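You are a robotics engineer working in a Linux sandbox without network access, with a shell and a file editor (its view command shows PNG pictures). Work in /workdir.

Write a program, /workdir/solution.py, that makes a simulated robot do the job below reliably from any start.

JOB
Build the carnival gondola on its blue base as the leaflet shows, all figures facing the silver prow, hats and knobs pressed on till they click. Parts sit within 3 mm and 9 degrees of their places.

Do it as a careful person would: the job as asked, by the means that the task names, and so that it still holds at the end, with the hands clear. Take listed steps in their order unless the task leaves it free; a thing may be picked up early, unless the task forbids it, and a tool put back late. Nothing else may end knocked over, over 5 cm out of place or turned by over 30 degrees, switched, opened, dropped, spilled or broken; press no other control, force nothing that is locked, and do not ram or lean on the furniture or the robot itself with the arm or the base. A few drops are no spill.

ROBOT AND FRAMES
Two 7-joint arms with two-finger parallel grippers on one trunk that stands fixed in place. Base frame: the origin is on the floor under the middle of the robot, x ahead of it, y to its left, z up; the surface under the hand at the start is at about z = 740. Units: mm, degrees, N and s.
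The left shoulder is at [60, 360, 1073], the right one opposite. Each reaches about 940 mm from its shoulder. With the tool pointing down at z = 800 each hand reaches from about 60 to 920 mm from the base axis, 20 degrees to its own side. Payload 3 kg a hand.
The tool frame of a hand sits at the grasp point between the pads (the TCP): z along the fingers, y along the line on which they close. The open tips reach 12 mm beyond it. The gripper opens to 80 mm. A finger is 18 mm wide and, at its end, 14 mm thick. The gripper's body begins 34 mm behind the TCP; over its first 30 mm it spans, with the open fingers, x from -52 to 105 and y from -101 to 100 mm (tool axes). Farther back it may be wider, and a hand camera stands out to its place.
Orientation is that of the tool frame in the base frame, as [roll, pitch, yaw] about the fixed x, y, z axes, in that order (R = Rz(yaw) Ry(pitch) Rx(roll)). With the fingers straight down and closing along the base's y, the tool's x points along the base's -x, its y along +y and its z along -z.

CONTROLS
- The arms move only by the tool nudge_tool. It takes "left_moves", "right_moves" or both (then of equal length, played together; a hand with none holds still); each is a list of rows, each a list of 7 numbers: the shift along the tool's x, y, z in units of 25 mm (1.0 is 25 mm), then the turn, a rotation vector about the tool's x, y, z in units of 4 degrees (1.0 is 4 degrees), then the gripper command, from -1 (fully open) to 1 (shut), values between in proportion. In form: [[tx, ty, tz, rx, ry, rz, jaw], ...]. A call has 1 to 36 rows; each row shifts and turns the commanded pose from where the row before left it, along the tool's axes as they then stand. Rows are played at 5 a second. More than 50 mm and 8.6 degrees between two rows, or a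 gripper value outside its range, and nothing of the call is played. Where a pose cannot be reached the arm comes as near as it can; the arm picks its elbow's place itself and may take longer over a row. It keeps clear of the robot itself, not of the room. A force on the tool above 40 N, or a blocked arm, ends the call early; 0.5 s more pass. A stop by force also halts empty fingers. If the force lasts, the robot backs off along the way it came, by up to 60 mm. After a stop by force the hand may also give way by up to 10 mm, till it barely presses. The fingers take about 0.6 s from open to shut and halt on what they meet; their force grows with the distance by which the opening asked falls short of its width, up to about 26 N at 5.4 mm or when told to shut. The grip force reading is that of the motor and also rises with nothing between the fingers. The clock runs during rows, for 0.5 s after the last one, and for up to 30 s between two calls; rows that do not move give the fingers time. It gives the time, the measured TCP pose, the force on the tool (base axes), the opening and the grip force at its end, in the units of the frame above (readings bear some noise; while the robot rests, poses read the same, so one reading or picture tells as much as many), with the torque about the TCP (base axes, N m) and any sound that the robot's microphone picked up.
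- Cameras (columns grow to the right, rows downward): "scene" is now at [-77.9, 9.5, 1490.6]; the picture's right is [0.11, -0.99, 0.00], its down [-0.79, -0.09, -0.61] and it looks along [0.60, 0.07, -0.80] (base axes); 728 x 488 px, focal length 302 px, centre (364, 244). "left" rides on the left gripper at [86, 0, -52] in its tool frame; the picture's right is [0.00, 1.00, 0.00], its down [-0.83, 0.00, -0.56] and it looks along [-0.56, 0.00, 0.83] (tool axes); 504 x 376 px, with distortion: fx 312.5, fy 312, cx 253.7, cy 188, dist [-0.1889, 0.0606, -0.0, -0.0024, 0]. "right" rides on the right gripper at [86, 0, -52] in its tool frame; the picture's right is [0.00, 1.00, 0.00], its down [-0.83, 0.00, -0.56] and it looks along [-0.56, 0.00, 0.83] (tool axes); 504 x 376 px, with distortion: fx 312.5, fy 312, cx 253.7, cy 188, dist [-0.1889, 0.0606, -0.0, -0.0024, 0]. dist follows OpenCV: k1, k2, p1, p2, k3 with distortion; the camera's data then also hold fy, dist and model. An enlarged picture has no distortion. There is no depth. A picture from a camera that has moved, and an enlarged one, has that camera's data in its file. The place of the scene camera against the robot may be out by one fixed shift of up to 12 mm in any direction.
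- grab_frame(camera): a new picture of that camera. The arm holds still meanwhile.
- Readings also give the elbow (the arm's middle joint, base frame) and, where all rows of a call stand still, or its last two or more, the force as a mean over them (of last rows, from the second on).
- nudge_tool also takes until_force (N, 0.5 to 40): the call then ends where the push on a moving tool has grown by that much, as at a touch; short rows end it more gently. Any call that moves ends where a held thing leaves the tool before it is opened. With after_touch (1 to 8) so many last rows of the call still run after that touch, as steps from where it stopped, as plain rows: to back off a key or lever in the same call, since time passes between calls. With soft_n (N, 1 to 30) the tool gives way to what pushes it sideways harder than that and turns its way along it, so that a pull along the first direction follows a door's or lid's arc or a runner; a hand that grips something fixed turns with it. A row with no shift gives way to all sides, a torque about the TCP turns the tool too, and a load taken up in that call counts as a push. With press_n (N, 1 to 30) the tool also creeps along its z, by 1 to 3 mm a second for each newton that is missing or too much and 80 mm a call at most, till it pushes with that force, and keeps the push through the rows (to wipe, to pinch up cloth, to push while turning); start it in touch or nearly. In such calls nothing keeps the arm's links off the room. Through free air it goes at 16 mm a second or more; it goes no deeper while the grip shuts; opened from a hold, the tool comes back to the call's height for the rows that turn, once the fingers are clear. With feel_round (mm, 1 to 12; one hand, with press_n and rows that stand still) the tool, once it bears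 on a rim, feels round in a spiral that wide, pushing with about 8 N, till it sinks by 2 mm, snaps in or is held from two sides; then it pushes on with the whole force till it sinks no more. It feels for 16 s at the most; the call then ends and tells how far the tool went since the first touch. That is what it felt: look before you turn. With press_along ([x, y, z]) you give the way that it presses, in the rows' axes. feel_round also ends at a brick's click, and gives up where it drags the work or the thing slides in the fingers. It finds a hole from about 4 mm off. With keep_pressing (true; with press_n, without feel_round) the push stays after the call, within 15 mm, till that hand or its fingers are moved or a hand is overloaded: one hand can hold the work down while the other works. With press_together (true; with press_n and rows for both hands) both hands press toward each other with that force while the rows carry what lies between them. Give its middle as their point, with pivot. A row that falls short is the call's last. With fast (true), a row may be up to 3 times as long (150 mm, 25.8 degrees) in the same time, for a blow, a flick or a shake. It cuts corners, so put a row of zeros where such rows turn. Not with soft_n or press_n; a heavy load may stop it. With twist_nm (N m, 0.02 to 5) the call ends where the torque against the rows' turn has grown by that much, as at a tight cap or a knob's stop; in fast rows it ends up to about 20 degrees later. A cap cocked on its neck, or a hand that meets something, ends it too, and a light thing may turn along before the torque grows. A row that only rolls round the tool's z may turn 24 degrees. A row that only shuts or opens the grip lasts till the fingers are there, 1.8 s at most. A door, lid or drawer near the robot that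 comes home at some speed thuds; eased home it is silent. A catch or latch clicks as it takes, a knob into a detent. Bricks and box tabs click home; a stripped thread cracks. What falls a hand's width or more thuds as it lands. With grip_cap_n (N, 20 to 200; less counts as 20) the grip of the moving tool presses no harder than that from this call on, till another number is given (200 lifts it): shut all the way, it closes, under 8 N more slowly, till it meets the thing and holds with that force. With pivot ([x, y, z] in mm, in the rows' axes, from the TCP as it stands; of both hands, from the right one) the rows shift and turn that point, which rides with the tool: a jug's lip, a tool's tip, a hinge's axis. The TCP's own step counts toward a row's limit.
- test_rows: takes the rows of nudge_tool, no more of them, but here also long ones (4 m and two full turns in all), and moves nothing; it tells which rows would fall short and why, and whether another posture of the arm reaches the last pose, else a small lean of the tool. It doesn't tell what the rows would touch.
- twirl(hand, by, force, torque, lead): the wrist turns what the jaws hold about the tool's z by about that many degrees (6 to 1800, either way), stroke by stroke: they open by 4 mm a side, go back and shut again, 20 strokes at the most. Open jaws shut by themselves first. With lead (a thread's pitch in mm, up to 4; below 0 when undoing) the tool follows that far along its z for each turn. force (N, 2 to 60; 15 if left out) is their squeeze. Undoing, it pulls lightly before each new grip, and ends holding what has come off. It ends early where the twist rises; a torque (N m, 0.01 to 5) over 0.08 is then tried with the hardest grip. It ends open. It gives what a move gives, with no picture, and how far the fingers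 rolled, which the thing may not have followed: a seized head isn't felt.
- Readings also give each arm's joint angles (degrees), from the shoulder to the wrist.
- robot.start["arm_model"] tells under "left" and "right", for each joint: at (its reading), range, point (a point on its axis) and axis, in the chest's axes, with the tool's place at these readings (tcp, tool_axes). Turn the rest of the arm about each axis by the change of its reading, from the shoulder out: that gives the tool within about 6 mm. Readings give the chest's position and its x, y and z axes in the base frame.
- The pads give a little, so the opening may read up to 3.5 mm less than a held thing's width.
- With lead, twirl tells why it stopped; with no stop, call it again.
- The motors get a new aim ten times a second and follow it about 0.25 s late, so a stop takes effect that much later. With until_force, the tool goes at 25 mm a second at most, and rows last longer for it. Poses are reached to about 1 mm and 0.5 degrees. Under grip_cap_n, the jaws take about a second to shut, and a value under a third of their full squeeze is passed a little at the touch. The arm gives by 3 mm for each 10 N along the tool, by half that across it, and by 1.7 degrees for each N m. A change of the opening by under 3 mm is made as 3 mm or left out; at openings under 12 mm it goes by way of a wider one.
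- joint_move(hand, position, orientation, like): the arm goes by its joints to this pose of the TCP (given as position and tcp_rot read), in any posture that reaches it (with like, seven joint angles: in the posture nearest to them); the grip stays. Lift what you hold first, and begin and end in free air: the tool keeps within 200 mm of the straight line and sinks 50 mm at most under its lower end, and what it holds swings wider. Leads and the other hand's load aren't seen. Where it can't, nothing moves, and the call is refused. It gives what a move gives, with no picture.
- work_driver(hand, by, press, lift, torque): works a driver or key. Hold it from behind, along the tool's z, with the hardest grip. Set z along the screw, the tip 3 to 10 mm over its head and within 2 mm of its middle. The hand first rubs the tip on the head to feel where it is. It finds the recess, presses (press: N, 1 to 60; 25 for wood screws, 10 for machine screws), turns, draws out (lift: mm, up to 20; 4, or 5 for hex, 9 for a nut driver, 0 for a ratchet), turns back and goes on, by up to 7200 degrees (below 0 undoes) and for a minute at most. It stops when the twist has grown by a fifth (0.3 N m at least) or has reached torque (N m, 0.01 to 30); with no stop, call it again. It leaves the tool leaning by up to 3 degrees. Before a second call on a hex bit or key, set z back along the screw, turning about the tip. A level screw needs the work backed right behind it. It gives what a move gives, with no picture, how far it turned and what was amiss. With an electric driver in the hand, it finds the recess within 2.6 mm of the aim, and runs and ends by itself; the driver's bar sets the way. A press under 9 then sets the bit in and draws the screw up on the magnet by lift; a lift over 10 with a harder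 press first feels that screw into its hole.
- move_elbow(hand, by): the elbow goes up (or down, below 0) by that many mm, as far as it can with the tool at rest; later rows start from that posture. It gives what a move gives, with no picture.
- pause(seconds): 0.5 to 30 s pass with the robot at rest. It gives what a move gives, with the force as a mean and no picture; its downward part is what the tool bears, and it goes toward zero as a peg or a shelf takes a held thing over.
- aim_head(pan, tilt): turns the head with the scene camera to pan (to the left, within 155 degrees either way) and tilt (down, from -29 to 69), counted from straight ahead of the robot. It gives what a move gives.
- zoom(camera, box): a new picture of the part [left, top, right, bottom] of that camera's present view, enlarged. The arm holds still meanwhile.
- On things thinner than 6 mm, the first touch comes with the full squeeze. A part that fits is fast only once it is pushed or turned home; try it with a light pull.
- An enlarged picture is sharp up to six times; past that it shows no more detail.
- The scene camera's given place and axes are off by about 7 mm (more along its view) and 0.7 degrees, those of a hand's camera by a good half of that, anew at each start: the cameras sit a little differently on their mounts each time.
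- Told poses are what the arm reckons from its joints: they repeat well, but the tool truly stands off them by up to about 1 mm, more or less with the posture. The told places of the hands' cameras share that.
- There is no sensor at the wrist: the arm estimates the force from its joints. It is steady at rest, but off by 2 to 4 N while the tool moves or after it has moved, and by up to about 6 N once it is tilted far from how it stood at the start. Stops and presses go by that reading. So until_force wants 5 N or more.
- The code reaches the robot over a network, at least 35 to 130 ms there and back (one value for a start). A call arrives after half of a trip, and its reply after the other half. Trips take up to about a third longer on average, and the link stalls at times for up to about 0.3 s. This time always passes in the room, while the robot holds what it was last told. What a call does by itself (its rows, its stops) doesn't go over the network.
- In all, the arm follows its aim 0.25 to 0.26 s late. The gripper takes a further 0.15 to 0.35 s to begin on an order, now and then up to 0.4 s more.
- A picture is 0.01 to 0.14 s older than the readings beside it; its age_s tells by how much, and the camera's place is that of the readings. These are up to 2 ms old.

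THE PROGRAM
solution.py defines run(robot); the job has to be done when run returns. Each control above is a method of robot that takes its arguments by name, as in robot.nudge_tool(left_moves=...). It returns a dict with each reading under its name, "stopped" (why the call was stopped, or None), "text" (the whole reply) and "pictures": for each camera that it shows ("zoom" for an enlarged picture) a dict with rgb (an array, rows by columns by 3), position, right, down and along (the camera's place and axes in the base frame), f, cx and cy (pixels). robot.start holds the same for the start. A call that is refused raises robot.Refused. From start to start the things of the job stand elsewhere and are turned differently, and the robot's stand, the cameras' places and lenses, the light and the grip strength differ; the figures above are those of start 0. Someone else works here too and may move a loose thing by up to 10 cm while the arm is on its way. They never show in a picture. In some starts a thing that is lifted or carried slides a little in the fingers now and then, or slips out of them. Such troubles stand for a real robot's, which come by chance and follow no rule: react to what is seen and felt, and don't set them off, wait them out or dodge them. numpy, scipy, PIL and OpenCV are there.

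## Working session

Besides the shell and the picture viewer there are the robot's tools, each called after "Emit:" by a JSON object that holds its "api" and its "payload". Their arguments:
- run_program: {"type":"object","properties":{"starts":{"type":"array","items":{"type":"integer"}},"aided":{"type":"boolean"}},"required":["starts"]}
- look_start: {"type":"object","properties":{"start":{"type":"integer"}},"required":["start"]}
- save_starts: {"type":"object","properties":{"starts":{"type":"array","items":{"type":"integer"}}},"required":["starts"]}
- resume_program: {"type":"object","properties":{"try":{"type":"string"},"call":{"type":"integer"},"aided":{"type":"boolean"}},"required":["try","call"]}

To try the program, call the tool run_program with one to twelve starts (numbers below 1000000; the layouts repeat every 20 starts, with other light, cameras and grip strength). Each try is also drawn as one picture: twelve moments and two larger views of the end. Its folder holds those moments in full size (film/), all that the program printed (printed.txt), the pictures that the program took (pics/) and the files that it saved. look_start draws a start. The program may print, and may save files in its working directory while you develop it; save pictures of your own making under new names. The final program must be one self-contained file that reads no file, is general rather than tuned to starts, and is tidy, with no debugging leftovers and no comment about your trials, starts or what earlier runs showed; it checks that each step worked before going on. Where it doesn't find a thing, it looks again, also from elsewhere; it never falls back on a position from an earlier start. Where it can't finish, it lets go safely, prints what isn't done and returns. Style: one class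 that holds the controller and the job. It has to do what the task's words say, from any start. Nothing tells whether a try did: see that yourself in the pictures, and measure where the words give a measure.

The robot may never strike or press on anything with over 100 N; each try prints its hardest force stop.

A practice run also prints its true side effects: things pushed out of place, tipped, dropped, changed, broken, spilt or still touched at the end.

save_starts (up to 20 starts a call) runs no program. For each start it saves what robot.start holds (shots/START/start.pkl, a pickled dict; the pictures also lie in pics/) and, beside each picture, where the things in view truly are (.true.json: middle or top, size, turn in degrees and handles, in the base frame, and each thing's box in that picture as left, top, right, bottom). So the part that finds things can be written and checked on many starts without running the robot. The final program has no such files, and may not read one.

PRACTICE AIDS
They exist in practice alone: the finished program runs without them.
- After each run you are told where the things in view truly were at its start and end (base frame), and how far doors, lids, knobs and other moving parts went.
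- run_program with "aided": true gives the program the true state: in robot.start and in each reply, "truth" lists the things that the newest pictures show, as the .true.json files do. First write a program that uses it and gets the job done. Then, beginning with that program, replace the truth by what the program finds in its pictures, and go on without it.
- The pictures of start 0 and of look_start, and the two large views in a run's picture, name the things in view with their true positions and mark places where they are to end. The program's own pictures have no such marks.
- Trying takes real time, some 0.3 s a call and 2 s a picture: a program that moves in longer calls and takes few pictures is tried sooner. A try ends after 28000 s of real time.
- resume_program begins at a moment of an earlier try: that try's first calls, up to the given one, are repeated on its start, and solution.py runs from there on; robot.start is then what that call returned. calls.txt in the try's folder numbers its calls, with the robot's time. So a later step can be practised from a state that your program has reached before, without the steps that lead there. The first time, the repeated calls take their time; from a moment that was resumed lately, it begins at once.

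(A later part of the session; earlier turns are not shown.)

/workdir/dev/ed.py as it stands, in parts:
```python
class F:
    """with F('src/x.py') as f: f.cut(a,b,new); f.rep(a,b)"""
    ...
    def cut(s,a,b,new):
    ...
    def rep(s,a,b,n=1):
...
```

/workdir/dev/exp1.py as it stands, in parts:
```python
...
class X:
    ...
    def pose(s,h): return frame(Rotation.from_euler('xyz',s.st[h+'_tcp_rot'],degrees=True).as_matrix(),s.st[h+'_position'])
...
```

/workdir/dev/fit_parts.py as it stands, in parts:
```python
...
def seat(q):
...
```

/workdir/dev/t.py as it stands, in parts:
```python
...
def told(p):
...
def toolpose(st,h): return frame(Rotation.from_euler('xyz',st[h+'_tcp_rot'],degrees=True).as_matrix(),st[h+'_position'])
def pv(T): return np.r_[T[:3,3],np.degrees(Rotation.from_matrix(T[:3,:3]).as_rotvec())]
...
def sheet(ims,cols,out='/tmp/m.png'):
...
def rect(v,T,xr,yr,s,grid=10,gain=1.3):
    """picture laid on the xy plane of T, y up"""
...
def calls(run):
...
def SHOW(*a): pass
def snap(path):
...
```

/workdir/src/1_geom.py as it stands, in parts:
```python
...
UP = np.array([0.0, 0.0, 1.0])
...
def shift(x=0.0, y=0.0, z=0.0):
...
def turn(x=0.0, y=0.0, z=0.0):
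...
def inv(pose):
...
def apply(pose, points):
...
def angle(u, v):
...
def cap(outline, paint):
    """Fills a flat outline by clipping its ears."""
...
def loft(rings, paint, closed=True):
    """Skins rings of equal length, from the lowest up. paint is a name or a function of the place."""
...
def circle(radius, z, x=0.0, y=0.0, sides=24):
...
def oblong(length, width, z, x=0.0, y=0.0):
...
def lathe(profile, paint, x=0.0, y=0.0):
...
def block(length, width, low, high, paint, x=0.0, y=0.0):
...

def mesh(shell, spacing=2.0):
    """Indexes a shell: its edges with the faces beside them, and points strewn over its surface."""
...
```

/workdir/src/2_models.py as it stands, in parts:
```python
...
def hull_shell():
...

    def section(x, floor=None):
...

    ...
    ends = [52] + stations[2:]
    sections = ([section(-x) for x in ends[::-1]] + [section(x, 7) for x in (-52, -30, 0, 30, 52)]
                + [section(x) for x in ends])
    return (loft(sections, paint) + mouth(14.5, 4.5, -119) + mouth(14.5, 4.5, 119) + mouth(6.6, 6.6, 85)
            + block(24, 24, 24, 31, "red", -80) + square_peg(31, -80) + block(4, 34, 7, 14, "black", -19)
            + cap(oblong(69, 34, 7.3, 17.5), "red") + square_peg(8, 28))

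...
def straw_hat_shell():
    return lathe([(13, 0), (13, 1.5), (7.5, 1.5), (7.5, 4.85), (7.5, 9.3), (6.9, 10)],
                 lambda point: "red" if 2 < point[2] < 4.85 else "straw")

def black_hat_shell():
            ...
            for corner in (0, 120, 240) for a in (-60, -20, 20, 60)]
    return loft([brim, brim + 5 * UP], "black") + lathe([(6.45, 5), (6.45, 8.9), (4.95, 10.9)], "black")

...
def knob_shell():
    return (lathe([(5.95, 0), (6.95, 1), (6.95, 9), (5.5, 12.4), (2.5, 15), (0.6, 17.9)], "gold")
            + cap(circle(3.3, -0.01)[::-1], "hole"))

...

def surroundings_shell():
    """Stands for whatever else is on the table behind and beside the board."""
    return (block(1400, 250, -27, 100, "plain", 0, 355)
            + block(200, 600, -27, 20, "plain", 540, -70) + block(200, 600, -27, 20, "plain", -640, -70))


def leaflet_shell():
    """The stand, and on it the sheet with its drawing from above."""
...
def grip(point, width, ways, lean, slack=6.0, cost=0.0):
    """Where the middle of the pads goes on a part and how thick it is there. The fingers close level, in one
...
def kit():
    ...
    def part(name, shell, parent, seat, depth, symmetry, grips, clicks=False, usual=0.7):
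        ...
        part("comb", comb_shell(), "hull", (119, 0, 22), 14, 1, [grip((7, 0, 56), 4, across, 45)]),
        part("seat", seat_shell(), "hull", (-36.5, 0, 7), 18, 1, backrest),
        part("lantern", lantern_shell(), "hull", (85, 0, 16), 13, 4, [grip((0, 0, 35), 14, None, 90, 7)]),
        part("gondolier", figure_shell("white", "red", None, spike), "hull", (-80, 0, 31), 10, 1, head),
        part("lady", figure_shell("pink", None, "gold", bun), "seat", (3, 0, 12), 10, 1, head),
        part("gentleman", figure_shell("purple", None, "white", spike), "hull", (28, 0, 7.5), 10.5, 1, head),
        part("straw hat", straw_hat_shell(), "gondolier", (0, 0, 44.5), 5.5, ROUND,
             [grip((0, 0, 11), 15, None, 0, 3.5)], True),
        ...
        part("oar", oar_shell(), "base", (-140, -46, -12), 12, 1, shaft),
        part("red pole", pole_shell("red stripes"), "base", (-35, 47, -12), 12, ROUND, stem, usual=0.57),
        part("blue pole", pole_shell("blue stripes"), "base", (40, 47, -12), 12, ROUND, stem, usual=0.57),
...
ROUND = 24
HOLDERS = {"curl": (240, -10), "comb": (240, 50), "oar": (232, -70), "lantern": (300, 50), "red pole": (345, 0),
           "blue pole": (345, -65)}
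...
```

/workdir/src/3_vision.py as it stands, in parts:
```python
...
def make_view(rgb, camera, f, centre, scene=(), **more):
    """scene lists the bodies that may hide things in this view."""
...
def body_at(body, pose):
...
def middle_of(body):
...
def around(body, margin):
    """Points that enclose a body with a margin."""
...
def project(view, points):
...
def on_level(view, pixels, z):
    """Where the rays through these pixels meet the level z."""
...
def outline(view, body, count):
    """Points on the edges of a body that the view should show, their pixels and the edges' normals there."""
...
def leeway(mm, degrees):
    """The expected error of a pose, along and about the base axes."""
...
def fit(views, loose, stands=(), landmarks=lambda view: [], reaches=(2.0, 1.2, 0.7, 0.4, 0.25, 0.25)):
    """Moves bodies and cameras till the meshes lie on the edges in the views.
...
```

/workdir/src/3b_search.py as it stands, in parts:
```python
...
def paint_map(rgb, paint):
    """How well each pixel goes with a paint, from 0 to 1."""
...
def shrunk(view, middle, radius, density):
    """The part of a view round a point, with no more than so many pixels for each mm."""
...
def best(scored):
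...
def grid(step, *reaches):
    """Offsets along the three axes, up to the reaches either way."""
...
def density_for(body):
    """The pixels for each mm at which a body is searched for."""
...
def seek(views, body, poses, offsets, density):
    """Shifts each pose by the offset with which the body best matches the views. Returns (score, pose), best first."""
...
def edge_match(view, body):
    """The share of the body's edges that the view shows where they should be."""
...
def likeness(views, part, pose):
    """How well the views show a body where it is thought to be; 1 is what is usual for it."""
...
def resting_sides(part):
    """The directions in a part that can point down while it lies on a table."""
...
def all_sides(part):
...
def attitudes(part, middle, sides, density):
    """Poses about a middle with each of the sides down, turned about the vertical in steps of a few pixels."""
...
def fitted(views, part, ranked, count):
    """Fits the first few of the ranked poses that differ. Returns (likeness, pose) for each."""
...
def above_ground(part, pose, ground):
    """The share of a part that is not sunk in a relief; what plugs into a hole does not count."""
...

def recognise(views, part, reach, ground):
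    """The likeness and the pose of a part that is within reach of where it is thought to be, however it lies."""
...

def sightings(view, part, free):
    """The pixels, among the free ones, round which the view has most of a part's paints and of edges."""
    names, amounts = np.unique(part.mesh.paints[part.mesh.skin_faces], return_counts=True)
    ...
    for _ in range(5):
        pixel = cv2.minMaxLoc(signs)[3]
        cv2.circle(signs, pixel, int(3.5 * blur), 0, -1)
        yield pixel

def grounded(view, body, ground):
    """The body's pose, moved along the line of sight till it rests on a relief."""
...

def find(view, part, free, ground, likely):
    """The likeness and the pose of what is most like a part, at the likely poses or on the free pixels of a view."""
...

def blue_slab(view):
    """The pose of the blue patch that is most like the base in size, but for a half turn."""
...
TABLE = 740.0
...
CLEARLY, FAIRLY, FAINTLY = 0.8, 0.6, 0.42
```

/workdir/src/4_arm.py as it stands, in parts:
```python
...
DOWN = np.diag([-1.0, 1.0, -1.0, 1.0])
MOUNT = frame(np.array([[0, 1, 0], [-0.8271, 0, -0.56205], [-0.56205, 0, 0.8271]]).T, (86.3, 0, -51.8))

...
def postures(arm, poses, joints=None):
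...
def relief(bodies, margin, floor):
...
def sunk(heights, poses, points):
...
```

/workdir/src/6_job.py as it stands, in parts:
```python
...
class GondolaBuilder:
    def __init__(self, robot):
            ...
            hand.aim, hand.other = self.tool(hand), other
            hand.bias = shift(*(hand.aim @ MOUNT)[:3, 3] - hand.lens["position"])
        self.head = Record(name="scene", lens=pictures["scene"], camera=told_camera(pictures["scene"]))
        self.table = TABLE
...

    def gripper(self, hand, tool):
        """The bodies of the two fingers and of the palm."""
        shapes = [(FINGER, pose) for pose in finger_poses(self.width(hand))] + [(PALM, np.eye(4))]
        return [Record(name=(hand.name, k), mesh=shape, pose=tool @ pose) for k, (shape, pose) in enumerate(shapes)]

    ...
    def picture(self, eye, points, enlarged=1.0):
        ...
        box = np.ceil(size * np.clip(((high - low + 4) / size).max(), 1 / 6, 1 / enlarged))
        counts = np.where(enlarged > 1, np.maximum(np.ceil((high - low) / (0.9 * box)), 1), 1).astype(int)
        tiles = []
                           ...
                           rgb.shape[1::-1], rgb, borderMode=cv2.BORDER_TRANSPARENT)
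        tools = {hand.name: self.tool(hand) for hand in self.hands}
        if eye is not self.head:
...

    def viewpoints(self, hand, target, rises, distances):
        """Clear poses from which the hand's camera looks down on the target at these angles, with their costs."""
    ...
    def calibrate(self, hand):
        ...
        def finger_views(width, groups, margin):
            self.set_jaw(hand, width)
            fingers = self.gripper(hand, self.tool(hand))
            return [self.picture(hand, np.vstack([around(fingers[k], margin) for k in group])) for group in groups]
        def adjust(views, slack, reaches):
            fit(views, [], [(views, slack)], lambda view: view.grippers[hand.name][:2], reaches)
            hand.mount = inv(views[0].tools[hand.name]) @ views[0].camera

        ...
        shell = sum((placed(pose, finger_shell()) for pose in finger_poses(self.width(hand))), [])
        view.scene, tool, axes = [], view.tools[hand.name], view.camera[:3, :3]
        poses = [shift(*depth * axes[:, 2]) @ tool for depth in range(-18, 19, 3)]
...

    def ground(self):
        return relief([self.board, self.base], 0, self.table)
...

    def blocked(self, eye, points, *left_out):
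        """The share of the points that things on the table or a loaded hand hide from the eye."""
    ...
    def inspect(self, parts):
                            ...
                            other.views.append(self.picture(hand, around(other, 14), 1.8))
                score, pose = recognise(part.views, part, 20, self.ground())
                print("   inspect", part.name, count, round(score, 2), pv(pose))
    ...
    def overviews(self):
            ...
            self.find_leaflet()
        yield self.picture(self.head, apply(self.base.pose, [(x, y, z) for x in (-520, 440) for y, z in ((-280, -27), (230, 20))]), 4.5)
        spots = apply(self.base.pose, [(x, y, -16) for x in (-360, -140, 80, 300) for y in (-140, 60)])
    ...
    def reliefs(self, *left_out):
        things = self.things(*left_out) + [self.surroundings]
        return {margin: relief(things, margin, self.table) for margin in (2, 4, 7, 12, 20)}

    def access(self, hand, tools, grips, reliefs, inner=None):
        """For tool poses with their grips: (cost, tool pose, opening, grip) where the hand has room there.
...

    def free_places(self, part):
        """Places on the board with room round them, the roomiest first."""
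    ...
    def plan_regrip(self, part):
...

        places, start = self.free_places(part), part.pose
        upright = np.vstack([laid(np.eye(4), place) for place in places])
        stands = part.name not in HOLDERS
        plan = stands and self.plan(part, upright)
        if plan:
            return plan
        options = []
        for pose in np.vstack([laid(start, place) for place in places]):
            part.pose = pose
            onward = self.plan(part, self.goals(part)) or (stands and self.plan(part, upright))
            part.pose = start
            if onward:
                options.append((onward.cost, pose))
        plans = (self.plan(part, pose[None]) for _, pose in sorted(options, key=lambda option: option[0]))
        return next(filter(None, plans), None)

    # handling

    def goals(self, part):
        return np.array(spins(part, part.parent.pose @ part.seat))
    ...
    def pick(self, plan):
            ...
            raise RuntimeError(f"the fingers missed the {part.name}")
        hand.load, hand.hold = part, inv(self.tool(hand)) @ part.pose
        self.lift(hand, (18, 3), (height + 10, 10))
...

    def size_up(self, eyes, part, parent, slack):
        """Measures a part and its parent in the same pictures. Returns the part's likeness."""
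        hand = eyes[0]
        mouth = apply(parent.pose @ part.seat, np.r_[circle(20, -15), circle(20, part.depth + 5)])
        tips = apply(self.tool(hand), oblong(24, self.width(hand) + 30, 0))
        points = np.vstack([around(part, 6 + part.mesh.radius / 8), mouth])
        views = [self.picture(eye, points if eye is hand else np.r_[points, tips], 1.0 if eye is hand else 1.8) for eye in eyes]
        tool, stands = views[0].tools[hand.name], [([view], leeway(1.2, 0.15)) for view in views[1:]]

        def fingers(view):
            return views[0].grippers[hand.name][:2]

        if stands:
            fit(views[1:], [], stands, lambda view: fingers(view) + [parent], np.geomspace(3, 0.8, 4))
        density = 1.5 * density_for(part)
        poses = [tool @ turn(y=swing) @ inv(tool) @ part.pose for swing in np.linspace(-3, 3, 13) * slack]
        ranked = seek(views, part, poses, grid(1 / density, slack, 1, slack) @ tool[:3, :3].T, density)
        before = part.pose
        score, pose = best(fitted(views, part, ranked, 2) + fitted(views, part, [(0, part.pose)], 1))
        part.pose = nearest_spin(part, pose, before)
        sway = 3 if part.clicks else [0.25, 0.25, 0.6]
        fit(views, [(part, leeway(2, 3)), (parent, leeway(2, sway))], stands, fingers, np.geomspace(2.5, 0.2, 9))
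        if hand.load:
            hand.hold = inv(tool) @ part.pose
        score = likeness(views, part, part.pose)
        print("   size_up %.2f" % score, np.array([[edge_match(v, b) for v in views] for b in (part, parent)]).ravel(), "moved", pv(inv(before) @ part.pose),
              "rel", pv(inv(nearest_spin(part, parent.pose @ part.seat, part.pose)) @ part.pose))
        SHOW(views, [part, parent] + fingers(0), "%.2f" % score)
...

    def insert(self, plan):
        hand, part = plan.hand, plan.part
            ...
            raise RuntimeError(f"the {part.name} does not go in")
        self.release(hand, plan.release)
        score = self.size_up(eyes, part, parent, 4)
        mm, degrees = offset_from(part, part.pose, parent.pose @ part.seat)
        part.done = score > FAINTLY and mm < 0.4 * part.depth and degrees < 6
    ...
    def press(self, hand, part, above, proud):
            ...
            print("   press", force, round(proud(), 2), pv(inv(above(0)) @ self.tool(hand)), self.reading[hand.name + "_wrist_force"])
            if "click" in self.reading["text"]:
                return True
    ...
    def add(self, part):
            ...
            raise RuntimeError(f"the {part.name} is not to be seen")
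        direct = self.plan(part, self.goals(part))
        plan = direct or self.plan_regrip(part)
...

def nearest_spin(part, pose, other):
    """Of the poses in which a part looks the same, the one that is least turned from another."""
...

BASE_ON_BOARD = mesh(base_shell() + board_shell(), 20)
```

View /tmp/m.png

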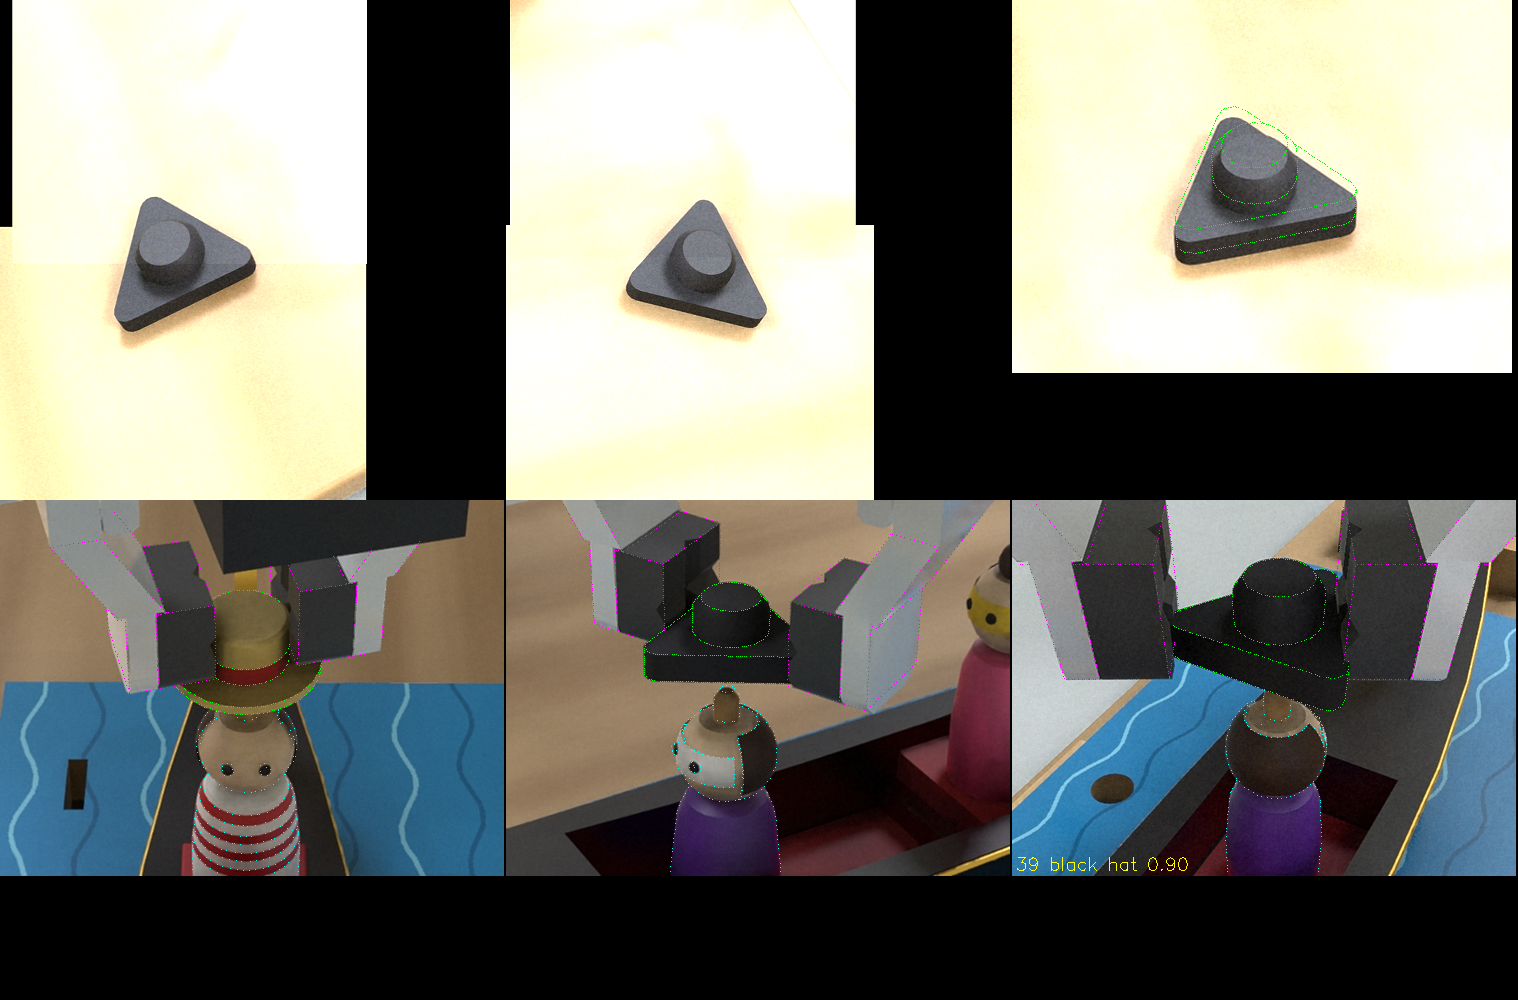

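```bash
cd /workdir && export OMP_NUM_THREADS=1 OPENBLAS_NUM_THREADS=1 && cat > /tmp/a.py <<'E'
exec(open('dev/t.py').read())
for f in ('014_start7/0746_plan_regrip_firstknob','014_start2/0624_plan_regrip_firstknob'):
    j,(part,)=snap('/tmp/snap/%s.pkl'%f)
    print(pv(part.pose),part.pose[:3,2],j.base.pose[2,3]-16)
    up = part.pose[2, :3]; level = np.degrees(np.arctan2(up[1], up[0])); grip=part.grips[0]
    outer, inner = j.reliefs(), j.reliefs(part)
    for way in (0,180):
      for lean in np.arange(-90,91,15):
        tool=part.pose @ shift(*grip.point) @ turn(z=way+level) @ DOWN @ turn(y=lean) @ shift(z=-2.6)
        if handy(tool,25): print(way,lean,round(angle(tool[:3,2],-UP)),[postures(h.arm,[tool])[1][0].round(1) for h in j.hands],np.array([sunk(outer[m],[tool],finger_probes(14+s))[0] for s,m in ((20,7),(13,4),(26,2),(8,2))]),sunk(inner[2],[tool],finger_probes(18)),sunk(outer[7],[tool],PALM_PROBES))
E
python /tmp/a.py
```

```text
[ 429.16 -258.05  757.81   86.38  -27.56   16.78] [-0.12 -0.99 -0.  ] 750.4255382151098
0 30 60 [np.float64(inf), np.float64(0.3)] [20.93 20.93 20.93 20.93] [20.93] [53.05]
0 45 45 [np.float64(inf), np.float64(0.2)] [21.17 21.17 21.17 21.17] [21.17] [25.74]
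0 60 30 [np.float64(inf), np.float64(0.2)] [21.04 21.04 21.04 21.04] [21.04] [-2.]
0 75 15 [np.float64(inf), np.float64(0.2)] [20.42 20.42 20.42 20.42] [20.42] [-25.67]
0 90 0 [np.float64(1.8), np.float64(0.3)] [19.07 19.07 19.06 19.07] [19.06] [-26.91]
180 -90 0 [np.float64(0.0), np.float64(0.5)] [19.07 19.07 19.06 19.07] [19.06] [-26.93]
180 -75 15 [np.float64(0.0), np.float64(0.2)] [20.42 20.42 20.42 20.42] [20.42] [-25.57]
180 -60 30 [np.float64(inf), np.float64(0.1)] [21.04 21.04 21.04 21.04] [21.04] [-22.3]
180 -45 45 [np.float64(inf), np.float64(0.1)] [21.17 21.17 21.17 21.17] [21.17] [-3.95]
180 -30 60 [np.float64(inf), np.float64(0.1)] [20.93 20.93 20.93 20.93] [20.93] [14.15]
[ 438.28 -251.66  758.68   47.49  -77.13  -24.06] [-0.96 -0.28  0.01] 750.5635667749202
0 30 60 [np.float64(2.2), np.float64(inf)] [17.05 11.43  7.98  7.84] [7.98] [51.16]
0 45 45 [np.float64(1.3), np.float64(inf)] [15.88 12.37  9.69 10.32] [10.96] [23.97]
0 60 30 [np.float64(0.5), np.float64(inf)] [15.78 14.09 11.43 11.33] [12.6] [-3.81]
0 75 15 [np.float64(0.2), np.float64(1.9)] [16.8  14.53  2.59  2.59] [2.59] [-26.2]
0 90 0 [np.float64(0.2), np.float64(0.2)] [18.28  1.28  1.28  1.28] [1.28] [-27.64]
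180 -90 0 [np.float64(0.0), np.float64(0.4)] [18.28  1.28  1.28  1.28] [1.28] [-27.64]
180 -75 15 [np.float64(0.0), np.float64(2.1)] [16.8  14.53  2.59  2.59] [2.59] [-26.55]
180 -60 30 [np.float64(0.0), np.float64(inf)] [15.78 14.09 11.43 11.33] [12.6] [-23.74]
180 -45 45 [np.float64(0.0), np.float64(inf)] [15.88 12.37  9.69 10.32] [10.96] [-5.41]
180 -30 60 [np.float64(0.1), np.float64(inf)] [17.05 11.43  7.98  7.84] [7.98] [12.73]
```

```bash
cd /workdir && export OMP_NUM_THREADS=1 OPENBLAS_NUM_THREADS=1 && cat > /tmp/a.py <<'E'
exec(open('dev/t.py').read())
j,(v,parts)=snap('/tmp/snap/014_start7/0125_spot_.pkl')
p=j.head.lens
s=make_view(p['rgb'],j.head.camera,p['f'],np.array([p['cx'],p['cy']])-.5)
ims=[rect(w,j.base.pose@shift(z=z),(200,750),(-100,480),0.8,50) for z in (40,75) for w in (v,s)]
a=np.hstack(ims)
b=np.hstack([cv2.imread('shots/%d/pics/000_scene.png'%k)[80:360,140:728] for k in (4,9,14)])
sheet([a,b],1)
E
python /tmp/a.py
```

```text
(no output)
```

View /tmp/m.png

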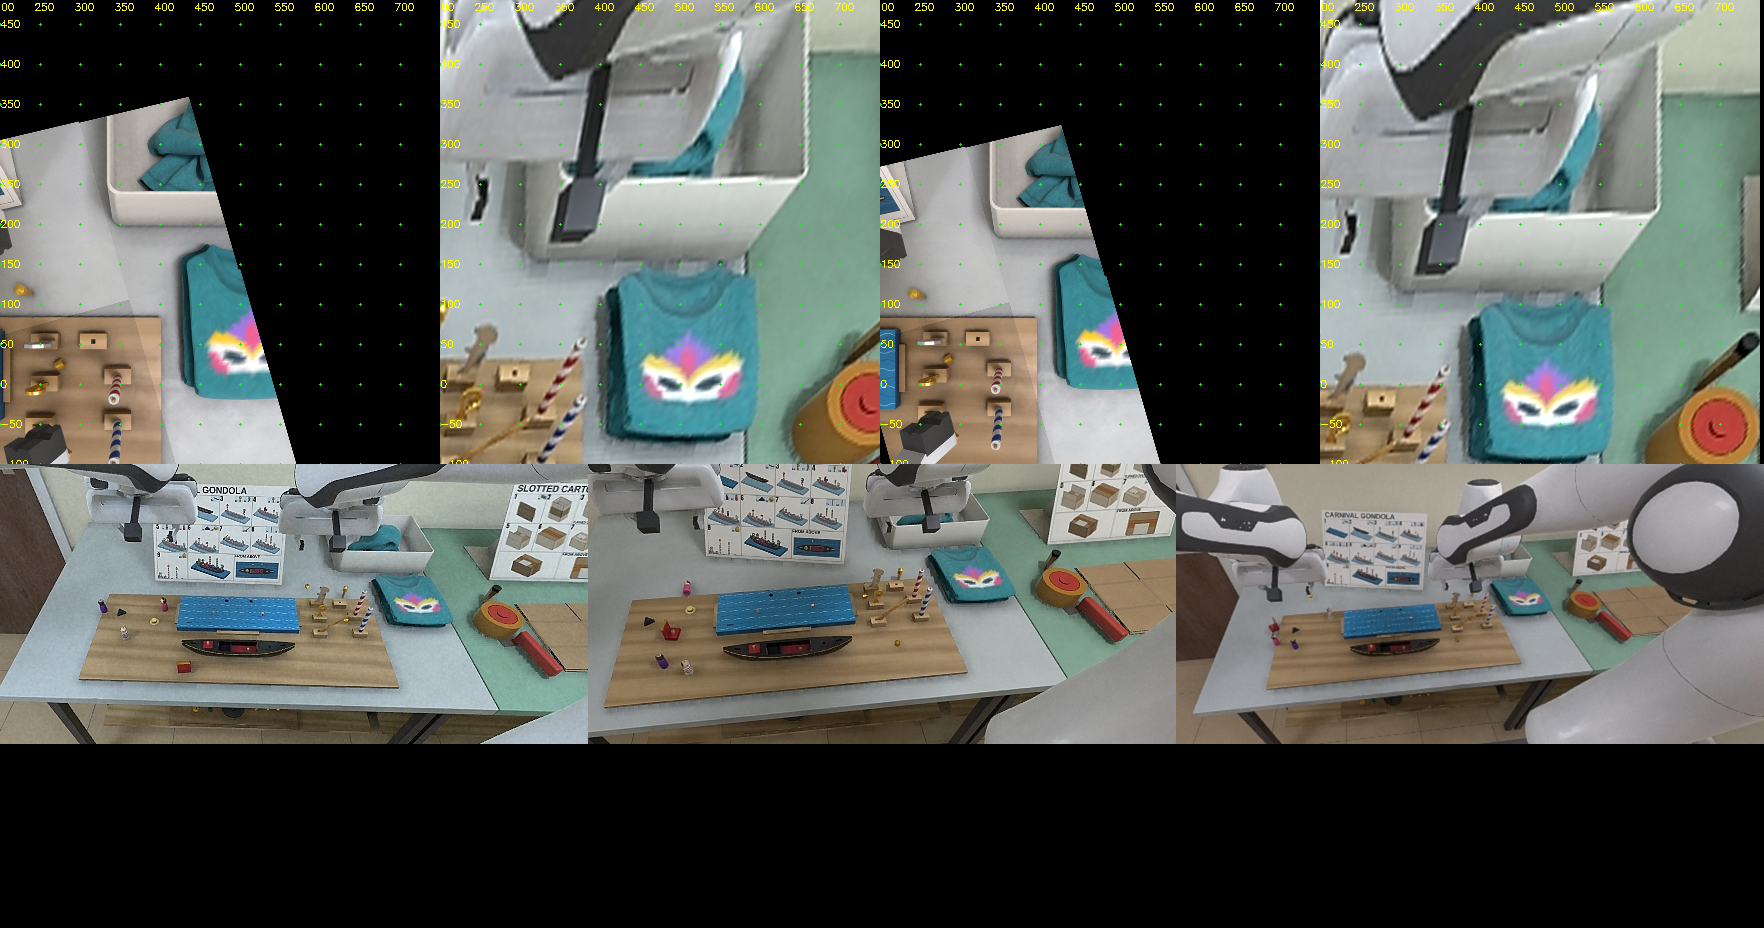

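```bash
cd /workdir && export OMP_NUM_THREADS=1 OPENBLAS_NUM_THREADS=1 && cat > /tmp/a.py <<'E'
exec(open('dev/t.py').read())
for run in ('014_start2','014_start7'):
  D={'left':[],'right':[]}; last=None
  for n,(name,kw,o) in enumerate(calls(run)):
    if name=='start':
        B={h:(toolpose(o,h)@MOUNT)[:3,3]-o['pictures'][h]['position'] for h in D}; print(B)
    if name!='zoom': last=o; seen=set(); continue
    h=kw['camera']
    if h in D and h not in seen: seen.add(h); D[h].append((n,toolpose(last,h),told(o['pictures']['zoom'])))
  for h in D:
    A=np.vstack([np.c_[T[:3,:3],np.eye(3)] for n,T,C in D[h]]); b=np.concatenate([C[:3,3]-T[:3,3] for n,T,C in D[h]])
    x=np.linalg.lstsq(A,b,rcond=None)[0]; r=(A@x-b).reshape(-1,3)
    e=np.array([pv(inv(T)@shift(*B[h])@C@inv(MOUNT)) for n,T,C in D[h]])
    print(h,x,r.std(0),np.abs(r).max(0),'err',e.mean(0),e.std(0))
    A=np.array([np.r_[T[:3,3]-[500,0,900],1000]/1000 for n,T,C in D[h]]); b=np.array([(T@MOUNT)[:3,3]-C[:3,3] for n,T,C in D[h]])
    x=np.linalg.lstsq(A,b,rcond=None)[0]; print(x.T.ravel(),(A@x-b).std(0))
    if run[-1]=='2' and h=='right': print(np.array([np.r_[n,T[:3,3],(T@MOUNT)[:3,3]-C[:3,3]] for n,T,C in D[h] if 490<n<560]))
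E
python /tmp/a.py
```

```text
{'left': array([0.3, 0.5, 0.2]), 'right': array([-0.41,  1.65,  0.25])}
left [ 86.42  -0.02 -52.13  -0.12  -0.21  -0.61] [0.17 0.19 0.17] [0.37 0.43 0.49] err [0.46 0.02 0.07 0.04 0.04 0.02] [0.27 0.24 0.22 0.05 0.05 0.03]
[-0.94  0.08  0.06  0.14 -0.06 -0.29  0.92  0.09  0.68  0.04  0.21  0.29] [0.19 0.2  0.17]
right [ 86.43   0.03 -51.96   0.7   -1.6   -0.15] [0.16 0.15 0.12] [0.38 0.46 0.31] err [ 0.02 -0.23 -0.4  -0.01 -0.08  0.02] [0.16 0.2  0.14 0.05 0.04 0.03]
[-0.55 -0.1   0.04 -0.69 -0.55 -0.14  0.6   1.69  0.21  0.13  0.16  0.  ] [0.16 0.15 0.13]
[[ 499.    463.3  -291.2   860.8    -0.64    1.48   -0.15]
 [ 513.    486.1    83.8   850.4    -0.88    2.11    0.07]
 [ 518.    486.8    82.9   837.4    -0.85    1.61   -0.16]
 [ 524.    487.1    83.4   847.9    -1.05    1.61   -0.26]
 [ 529.    486.6    83.6   837.7    -0.71    1.64   -0.35]
 [ 535.    486.     83.5   847.5    -0.81    1.54   -0.15]
 [ 540.    486.1    83.8   837.3    -0.81    1.54    0.05]
 [ 546.    486.8    83.8   846.7    -0.65    1.55    0.08]
 [ 551.    486.8    83.7   836.5    -0.55    1.65   -0.12]
 [ 558.    486.3    84.    844.3    -0.44    1.55    0.18]]
{'left': array([ 0.3, -0.2,  0.4]), 'right': array([ 1. ,  1.2, -0.3])}
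left [ 86.34  -0.   -52.18  -0.23  -0.01  -0.65] [0.17 0.13 0.14] [0.43 0.28 0.39] err [-0.03  0.06 -0.01  0.01  0.08 -0.01] [0.16 0.16 0.17 0.07 0.06 0.03]
[ 0.4  -0.1  -0.58  0.22 -0.42 -0.26  0.87 -0.01  0.57  0.04  0.61  0.26] [0.17 0.15 0.13]
right [ 86.4    0.06 -52.07  -0.71  -1.45  -0.26] [0.14 0.16 0.15] [0.32 0.43 0.45] err [ 0.18 -0.16  0.11  0.01 -0.13  0.  ] [0.24 0.2  0.15 0.07 0.05 0.03]
[ 0.52  0.22  0.    0.76  0.19  0.22 -0.43  1.54  0.01 -0.01  0.34 -0.01] [0.14 0.16 0.16]
```

```bash
cd /workdir && export OMP_NUM_THREADS=1 OPENBLAS_NUM_THREADS=1 && python - <<'E'
exec(open('dev/ed.py').read())
with F('src/2_models.py') as f:
    f.cut('def surroundings_shell','def leaflet_shell','''def surroundings_shell():
    """Room that the arms leave to the wall and to other people's work beyond the holders."""
    return (block(2000, 60, -27, 700, "plain", 0, 490) + block(600, 260, -27, 75, "plain", 625, 338)
            + block(220, 230, -27, 20, "plain", 550, 95) + block(300, 500, -27, 70, "plain", 810, -40))


''')
    f.rep('section(x, 7) for','section(x, 8) for')
    f.rep('block(4, 34, 7, 14, "black", -19)','block(4, 34, 8, 14, "black", -19)')
    f.rep('oblong(69, 34, 7.3, 17.5)','oblong(69, 34, 8.02, 17.5)')
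    f.rep('(-36.5, 0, 7), 18','(-36.5, 0, 8), 17'); f.rep('(85, 0, 16), 13','(85, 0, 17), 12'); f.rep('(28, 0, 7.5), 10.5','(28, 0, 8), 10')
    f.rep('(0, 0, 44.5), 5.5','(0, 0, 44), 6',2); f.rep(', 47, -12), 12',', 47, -12.5), 12.5',2)
    f.rep('''lambda point: "red" if 2 < point[2] < 4.85 else "straw")''','''lambda point: "red" if 2 < point[2] < 4.85 else "straw") + socket(circle(3.3, 0))''')
    f.rep('''    return loft([brim, brim + 5 * UP], "black") + lathe([(6.45, 5), (6.45, 8.9), (4.95, 10.9)], "black")''','''    return (loft([brim, brim + 5 * UP], "black") + lathe([(6.45, 5), (6.45, 8.9), (4.95, 10.9)], "black")
            + socket(circle(3.3, 0)))''')
    f.rep('cap(circle(3.3, -0.01)[::-1], "hole")','socket(circle(3.3, 0))')
with F('src/1_geom.py') as f:
    f.rep('''def mesh(shell''','''def socket(outline):
    """The mouth of a hole in the foot of a part."""
    return cap(outline[::-1] - 0.01 * UP, "hole")


def mesh(shell''')
with F('src/4_arm.py') as f:
    f.rep('(86.3, 0, -51.8)','(86.4, 0, -52.1)')
with F('src/3b_search.py') as f:
    f.cut('def recognise','def sightings','''def spun(views, part, pose):
    """Likenesses and poses for the turns of a part about its own axis that go best with the views."""
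    fine = density_for(part)
    poses = [pose @ turn(z=way) for way in range(0, 360 // part.symmetry, 6) if part.symmetry != ROUND]
    return fitted(views, part, seek(views, part, poses, grid(0.6 / fine, *[0.7 / fine] * 3), 2 * fine), 3) if poses else []


def recognise(views, part, reach, ground):
    """The likeness and the pose of a part that is within reach of where it is thought to be, however it lies."""
    middle, fine = middle_of(part), density_for(part)
    coarse = [shrunk(view, middle, part.mesh.radius + reach, fine) for view in views]
    found = []

    def keep(scored):
        """Of poses that match alike, the one that explains more edges is worth more."""
        for score, pose in scored:
            score *= above_ground(part, pose, ground) ** 3
            edges = sum(len(outline(view, body_at(part, pose), 2000)[0]) for view in coarse)
            found.append((score * edges ** 0.4, score, pose))

    def try_out(poses, density, count):
        keep(fitted(views, part, seek(views, part, poses, grid(1.2 / density, reach, reach, reach), density), count))

    try_out([part.pose], fine, 1)
    for side in resting_sides(part):
        try_out(attitudes(part, middle, [side], fine), fine, 2)
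        if best(found)[1] > CLEARLY + 0.1:
            break
    if best(found)[1] < CLEARLY:
        density = np.sqrt(fine * 8 / part.mesh.radius)
        try_out(attitudes(part, middle, all_sides(part), density), density, 5)
    keep(spun(views, part, best(found)[2]))
    return best(found)[1:]


def silhouette(view, *bodies):
    mask = np.zeros(view.size[::-1], np.uint8)
    for body in bodies:
        triangles = apply(body.pose, body.mesh.corners)[body.mesh.faces]
        ahead = apply(inv(view.camera), triangles)[..., 2].min(1) > 30
        for triangle in project(view, triangles[ahead]):
            cv2.fillConvexPoly(mask, triangle.round().astype(np.int32), 1)
    return mask


''')
    f.cut('def find(','def blue_slab','''def resting_at(view, part, place, ground):
    """Likenesses and poses of a part that rests about where a view shows a place."""
    density, reach = density_for(part), 4 + 0.4 * part.mesh.radius
    poses = attitudes(part, place, resting_sides(part), density)
    ranked = seek([view], part, poses, grid(1 / density, reach, reach, 0), density)
    return [(score, grounded(view, body_at(part, pose), ground)) for score, pose in fitted([view], part, ranked, 3)]


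''')
    f.rep('''        pixel = cv2.minMaxLoc(signs)[3]
        cv2.circle(signs, pixel, int(3.5 * blur), 0, -1)
        yield pixel''','''        _, strength, _, pixel = cv2.minMaxLoc(signs)
        cv2.circle(signs, pixel, int(3.5 * blur), 0, -1)
        if strength > 0.002:
            yield on_level(view, pixel, TABLE + 25)''')
    f.rep('"""The pixels, among the free ones, round which the view has','"""The places round which the free pixels of a view have')
with F('src/6_job.py') as f:
    f.rep('''            hand.bias = shift(*(hand.aim @ MOUNT)[:3, 3] - hand.lens["position"])
''','')
    f.rep('np.maximum(np.ceil((high - low) / (0.9 * box)), 1), 1)','1 + np.ceil((high - low - box).clip(0) / (0.9 * box)), 1)')
    f.cut('        tools = {hand.name: self.tool(hand)','    def viewpoints','''        grippers = {hand.name: self.gripper(hand) for hand in self.hands}
        scene = [self.base, self.board, self.leaflet, *self.parts, *grippers["left"], *grippers["right"]]
        return make_view(rgb, self.camera(eye), f, -starts.min(0) - 0.5, scene, eye=eye, grippers=grippers)

''')
    f.rep('def gripper(self, hand, tool):','def gripper(self, hand):'); f.rep('pose=tool @ pose) for k','pose=self.tool(hand) @ pose) for k')
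    f.rep('self.gripper(hand, self.tool(hand))','self.gripper(hand)',2)
    f.rep('inv(views[0].tools[hand.name])','inv(self.tool(hand))'); f.rep('[], view.tools[hand.name],','[], self.tool(hand),')
    f.cut('    def ground(self)','    def blocked','''    def ground(self, part):
        return relief([thing for thing in self.things(part) if thing.name in ("board", "base", "hull")], 0, self.table)

    def free_areas(self, view):
        """The pixels of a view that show nothing known: first on the table, then in the hull."""
        x, y, _ = apply(inv(self.base.pose), on_level(view, np.indices(view.size).T, self.table + 15)).T
        table = ((x > -580) & (x < 440) & (y > -290) & (y < 330)).T
        hulls = [thing for thing in self.things() if thing.name == "hull"]
        others = self.things(self.base, self.board, *hulls) + [body for hand in self.hands for body in self.gripper(hand)]
        known = silhouette(view, *others) | (paint_map(view.rgb, "water") > 0.5)
        for body in [self.board, *hulls]:
            known[tuple(outline(view, body, 20000)[1].round().astype(int).T[::-1])] = 1
        known, hull = (cv2.dilate(mask, np.ones((5, 5))) for mask in (known, silhouette(view, *hulls)))
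        return table > (known | hull), hull > known

    def candidates(self, view, part):
        """Likenesses and poses of what could be the part in a view, the likeliest places first."""
        eye, view = view.eye, shrunk(view, on_level(view, view.size / 2, self.table), 600, 1.4)
        if part.name in HOLDERS:
            held = self.base.pose @ shift(*HOLDERS[part.name], -12)
            yield from fitted([view], part, seek([view], part, [held], grid(1, 5, 5, 0), density_for(part)), 1)
        for free in self.free_areas(view):
            for place in sightings(view, part, free):
                reach = 8 + 1.4 * part.mesh.radius
                close = view if eye is self.head else self.picture(eye, place + circle(reach, 0))
                yield best(resting_at(close, part, place, self.ground(part)))

    def spot(self, view, parts):
        """Looks all over a view for those of the parts whose places are not known, the large ones first."""
        for part in sorted(parts, key=lambda part: -part.mesh.radius):
            if part.pose is None:
                found = [(FAINTLY - 0.06 * (view.eye is self.head), None)]
                for candidate in self.candidates(view, part):
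                    found.append(candidate)
                    if candidate[0] > (CLEARLY + FAIRLY) / 2:
                        break
                print("   spot", part.name, np.array([score for score, _ in found[1:]]))
                part.pose = best(found)[1]

''')
    f.rep('20, self.ground())','20, self.ground(part))')
    f.rep('for x in (-520, 440) for y, z','for x in (-540, 440) for y, z')
    f.cut('    def access','    def free_places','''    def room(self, tool, grip, reliefs, inner=None):
        """The cost, the tool's pose and the opening with which a hand has room for a grip, or None.

        With inner, the reliefs without the part that is to be gripped, the tool may be set higher."""
        slack = grip.slack if inner else 0
        least = max(0, 1 + sunk((inner or reliefs)[1], [tool], finger_probes(grip.width + 3))[0])
        for cramp, spare, margin, palm_margin in OPENINGS if least <= slack else ():
            rise = max(least, 1 + sunk(reliefs[margin], [tool], finger_probes(grip.width + spare))[0],
                       palm_margin / 2 + 2 + sunk(reliefs[palm_margin], [tool], PALM_PROBES)[0])
            if rise <= slack and grip.width + spare <= 80:
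                return Record(cost=cramp + rise / 10, tool=shift(z=rise) @ tool, opening=grip.width + spare)
        return None

    def effort(self, hand, tools, reliefs):
        """How awkward each pose of the tool is for an arm; infinite where the arm cannot take it."""
        joints, awkward = postures(hand.arm, tools)
        return np.where(arm_sunk(reliefs[20], hand.arm, joints) > -12, np.inf, awkward + [slant(tool) for tool in tools])

    def plan(self, part, goals, holds):
        """The best way for one hand to take a part to one of the goals with one of the holds, or None."""
        holds = [(tool, grip) for tool, grip in holds if handy(tool, 25) and handy(goals[0] @ inv(part.pose) @ tool, 12)]
        if not holds:
            return None
        outer, inner = self.reliefs(), self.reliefs(part)
        picks = [(effort + grip.cost + 3 * abs(tool[2, 1]), slant(goals[0] @ inv(part.pose) @ tool), hand, tool, grip)
                 for hand in self.hands
                 for effort, (tool, grip) in zip(self.effort(hand, [tool for tool, _ in holds], outer), holds)]
        chosen = Record(cost=30)
        for cost, least, hand, tool, grip in sorted(picks, key=lambda pick: pick[0] + pick[1]):
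            start = cost + least < chosen.cost - 0.15 and self.room(tool, grip, outer, inner)
            if not start or cost + least + start.cost > chosen.cost - 0.15:
                continue
            hold = inv(start.tool) @ part.pose
            tools = goals @ inv(hold)
            costs = cost + start.cost + self.effort(hand, tools, inner)
            for k in np.argsort(costs):
                end = costs[k] < chosen.cost - 0.1 and self.room(tools[k], grip, inner)
                if end and costs[k] + end.cost < chosen.cost:
                    chosen = Record(cost=costs[k] + end.cost, hand=hand, part=part, hold=hold, grip=grip,
                                    opening=start.opening, release=end.opening, goal=goals[k])
        return chosen if chosen.cost < 30 else None

''')
    f.cut('        places, start = self.free_places','    # handling','''        places, start = self.free_places(part), part.pose
        upright = np.vstack([laid(np.eye(4), place) for place in places])
        stands = part.name not in HOLDERS
        plan = stands and self.plan(part, upright, fitting_holds(part))
        if plan:
            return plan
        options = []
        for pose in np.vstack([laid(start, place) for place in places]):
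            part.pose = pose
            holds = fitting_holds(part)
            onward = self.plan(part, self.goals(part), holds) or (stands and self.plan(part, upright, holds))
            part.pose = start
            if onward:
                options.append((onward.cost, pose))
        holds = hauling_holds(part)
        plans = (self.plan(part, pose[None], holds) for _, pose in sorted(options, key=lambda option: option[0]))
        return next(filter(None, plans), None)

''')
    f.rep('direct = self.plan(part, self.goals(part))','direct = self.plan(part, self.goals(part), fitting_holds(part))')
    f.rep('if "click" in self.reading["text"]','if "snap" in self.reading["text"] or "click" in self.reading["text"]')
    f.cut('    def size_up','    def insert','''    def size_up(self, eyes, part, parent, slack):
        """Measures a part and its parent in the same pictures. Returns the part's likeness."""
        hand, tool, before = eyes[0], self.tool(eyes[0]), part.pose
        fingers = self.gripper(hand)[:2]
        joint = np.r_[apply(parent.pose @ part.seat, circle(14, part.depth - 12)), apply(part.pose, circle(14, part.depth))]
        whole = np.r_[joint, around(part, 6 + part.mesh.radius / 8), apply(tool, oblong(24, self.width(hand) + 30, 0))]
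        regions = [whole, joint] if 27 < part.mesh.radius < 100 else [whole]
        shots = [[self.picture(eye, region, 1.0 if eye is hand else 1.5) for region in regions] for eye in eyes]
        views, stands = sum(shots, []), [(group, leeway(1.5, 0.15)) for group in shots[1:]]
        if stands:
            fit(shots[1], [], stands, lambda view: fingers + [parent], np.geomspace(3, 0.8, 4))
        wide, density = [group[0] for group in shots], 1.5 * density_for(part)
        poses = [tool @ turn(y=swing) @ inv(tool) @ before for swing in np.linspace(-3, 3, 13) * slack]
        ranked = seek(wide, part, poses, grid(1 / density, slack, 2, slack) @ tool[:3, :3].T, density)
        _, pose = best(fitted(wide, part, ranked, 2) + fitted(wide, part, [(0, before)], 1))
        part.pose = nearest_spin(part, pose, before)
        sway = 3 if part.clicks else [0.25, 0.25, 0.6]
        fit(views, [(part, leeway(2, 3)), (parent, leeway(2, sway))], stands, lambda view: fingers, np.geomspace(2.5, 0.2, 9))
        if hand.load:
            hand.hold = inv(tool) @ part.pose
        score = likeness(wide, part, part.pose)
        print("   size_up %.2f" % score, np.array([[edge_match(v, b) for v in views] for b in (part, parent)]).ravel(), "moved", pv(inv(before) @ part.pose),
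              "rel", pv(inv(nearest_spin(part, parent.pose @ part.seat, part.pose)) @ part.pose))
        SHOW(views, [part, parent] + fingers, "%.2f" % score)
        return score

''')
    f.rep('''        self.release(hand, plan.release)
        score = self.size_up''','''        self.release(hand, plan.release)
        part.pose = nearest_spin(part, parent.pose @ part.seat, part.pose)
        score = self.size_up''')
    f.rep('''def nearest_spin(''','''def slant(tool):
    return (angle(tool[:3, 2], -UP) / 40) ** 2


def fitting_holds(part):
    """Poses of the tool, each with its grip, with which a part can be put on its seat."""
    up = part.pose[2, :3]
    level = np.degrees(np.arctan2(up[1], up[0])) * (abs(up[2]) < 0.996)
    return [(part.pose @ shift(*grip.point) @ turn(z=way) @ DOWN @ turn(y=lean) @ shift(z=-2.6), grip)
            for grip in part.grips for way in grip.ways or level + np.arange(0, 360, 15)
            for lean in np.arange(-grip.lean, grip.lean + 1, 7.5)]


def hauling_holds(part):
    """Poses of the tool, each with its grip, that take a part from above however it lies."""
    cloud, weight = apply(part.pose, probes(part.mesh, 1.5)), apply(part.pose, part.mesh.skin.mean(0))
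    holds = []
    for way in range(0, 180, 10):
        axes = shift(*weight) @ turn(z=way)
        points = apply(inv(axes), cloud)
        for x in grid(6, min(0.7 * part.mesh.radius, 50), 0, 0)[:, 0]:
            between = points[np.abs(points[:, 0] - x) < 8]
            if len(between) < 20:
                continue
            (_, low, bottom), (_, high, top) = between.min(0), between.max(0)
            one, other = (between[np.abs(between[:, 1] - y) < 0.6][:, ::2] for y in (low, high))
            skew = np.linalg.norm(one[:, None] - other, axis=2).min() / (high - low)
            tip = max(min(one[:, 1].mean(), other[:, 1].mean()) - 9, bottom + 1, top - 38)
            slack = min(one[:, 1].max(), other[:, 1].max()) - 2 - tip
            askance = max(abs(one[:, 0].mean() - x), abs(other[:, 0].mean() - x))
            if skew < 0.5 and slack > 0:
                pinch = grip(None, round(high - low), None, 0, slack, 8 * skew + abs(x) / 20 + askance / 6)
                holds += [(axes @ shift(x, (low + high) / 2, tip + 12) @ turn(z=flip) @ DOWN, pinch) for flip in (0, 180)]
    return holds


def nearest_spin(''')
    f.rep('BASE_ON_BOARD = mesh','''# Ways to open the fingers round a part: the cost, the spare width, and the room left round fingers and palm.
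OPENINGS = (0, 20, 7, 12), (0.3, 13, 4, 12), (0.8, 26, 2, 7), (1, 8, 2, 4), (2.5, 4, 1, 4)
BASE_ON_BOARD = mesh''')
    f.rep('for margin in (2, 4, 7, 12, 20)','for margin in (1, 2, 4, 7, 12, 20)')
E
cat dev/ev_plan.py
```

```text
exec(open('/workdir/dev/t.py').read())
from multiprocessing import Pool
cv2.setNumThreads(1)
R=pickle.load(open('/workdir/dev/poses.pkl','rb'))
def scene(k):
    D=data(k); j=GondolaBuilder(Replay(RUN(k))); j.set_base(D['base']); j.table=D['base'][2,3]-26.8
    j.picture=lambda *a:mkview(D['leaf'],[]); j.find_leaflet(); P={p.name:p for p in j.parts}
    for n in HOLDERS: P[n].pose=j.base.pose@shift(*HOLDERS[n],-12)
    P['black hat'].pose=j.base.pose@shift(-345,0,-16)
    for x in R:
        if x[0]==k and x[2] not in('oar','comb'): P['second knob' if x[2]=='first knob' and P['first knob'].pose is not None else x[2]].pose=x[8]
    return j
def one(k):
    j=scene(k); o='%2d'%k; t0=time.time()
    for p in j.parts:
        if p.pose is None: o+=' ?'+p.name; continue
        pl=j.plan(p,j.goals(p)); n=0
        while not pl and n<3:
            pl=j.plan_regrip(p); n+=1
            if not pl: break
            o+=' [RG %s %.1f %s]'%(p.name,pl.cost,[round(angle((q@inv(pl.hold))[:3,2],-UP)) for q in(p.pose,pl.goal)]); p.pose=pl.goal; pl=j.plan(p,j.goals(p))
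        if not pl: o+=' NONE '+p.name
        else:
            tl=[round(angle((q@inv(pl.hold))[:3,2],-UP)) for q in(p.pose,pl.goal)]
            if pl.cost>1 or max(tl)>10: o+=' |%s %s %.1f %d/%d o%d/%d'%(p.name[:6],pl.hand.name[0],pl.cost,*tl,pl.opening-pl.grip.width,pl.release-pl.grip.width)
        p.pose=j.goals(p)[0]
    return o+' t%.0f'%(time.time()-t0)
if __name__=='__main__': print('\n'.join(Pool(2).map(one,list(map(int,sys.argv[1:])) or range(20),1)))
```

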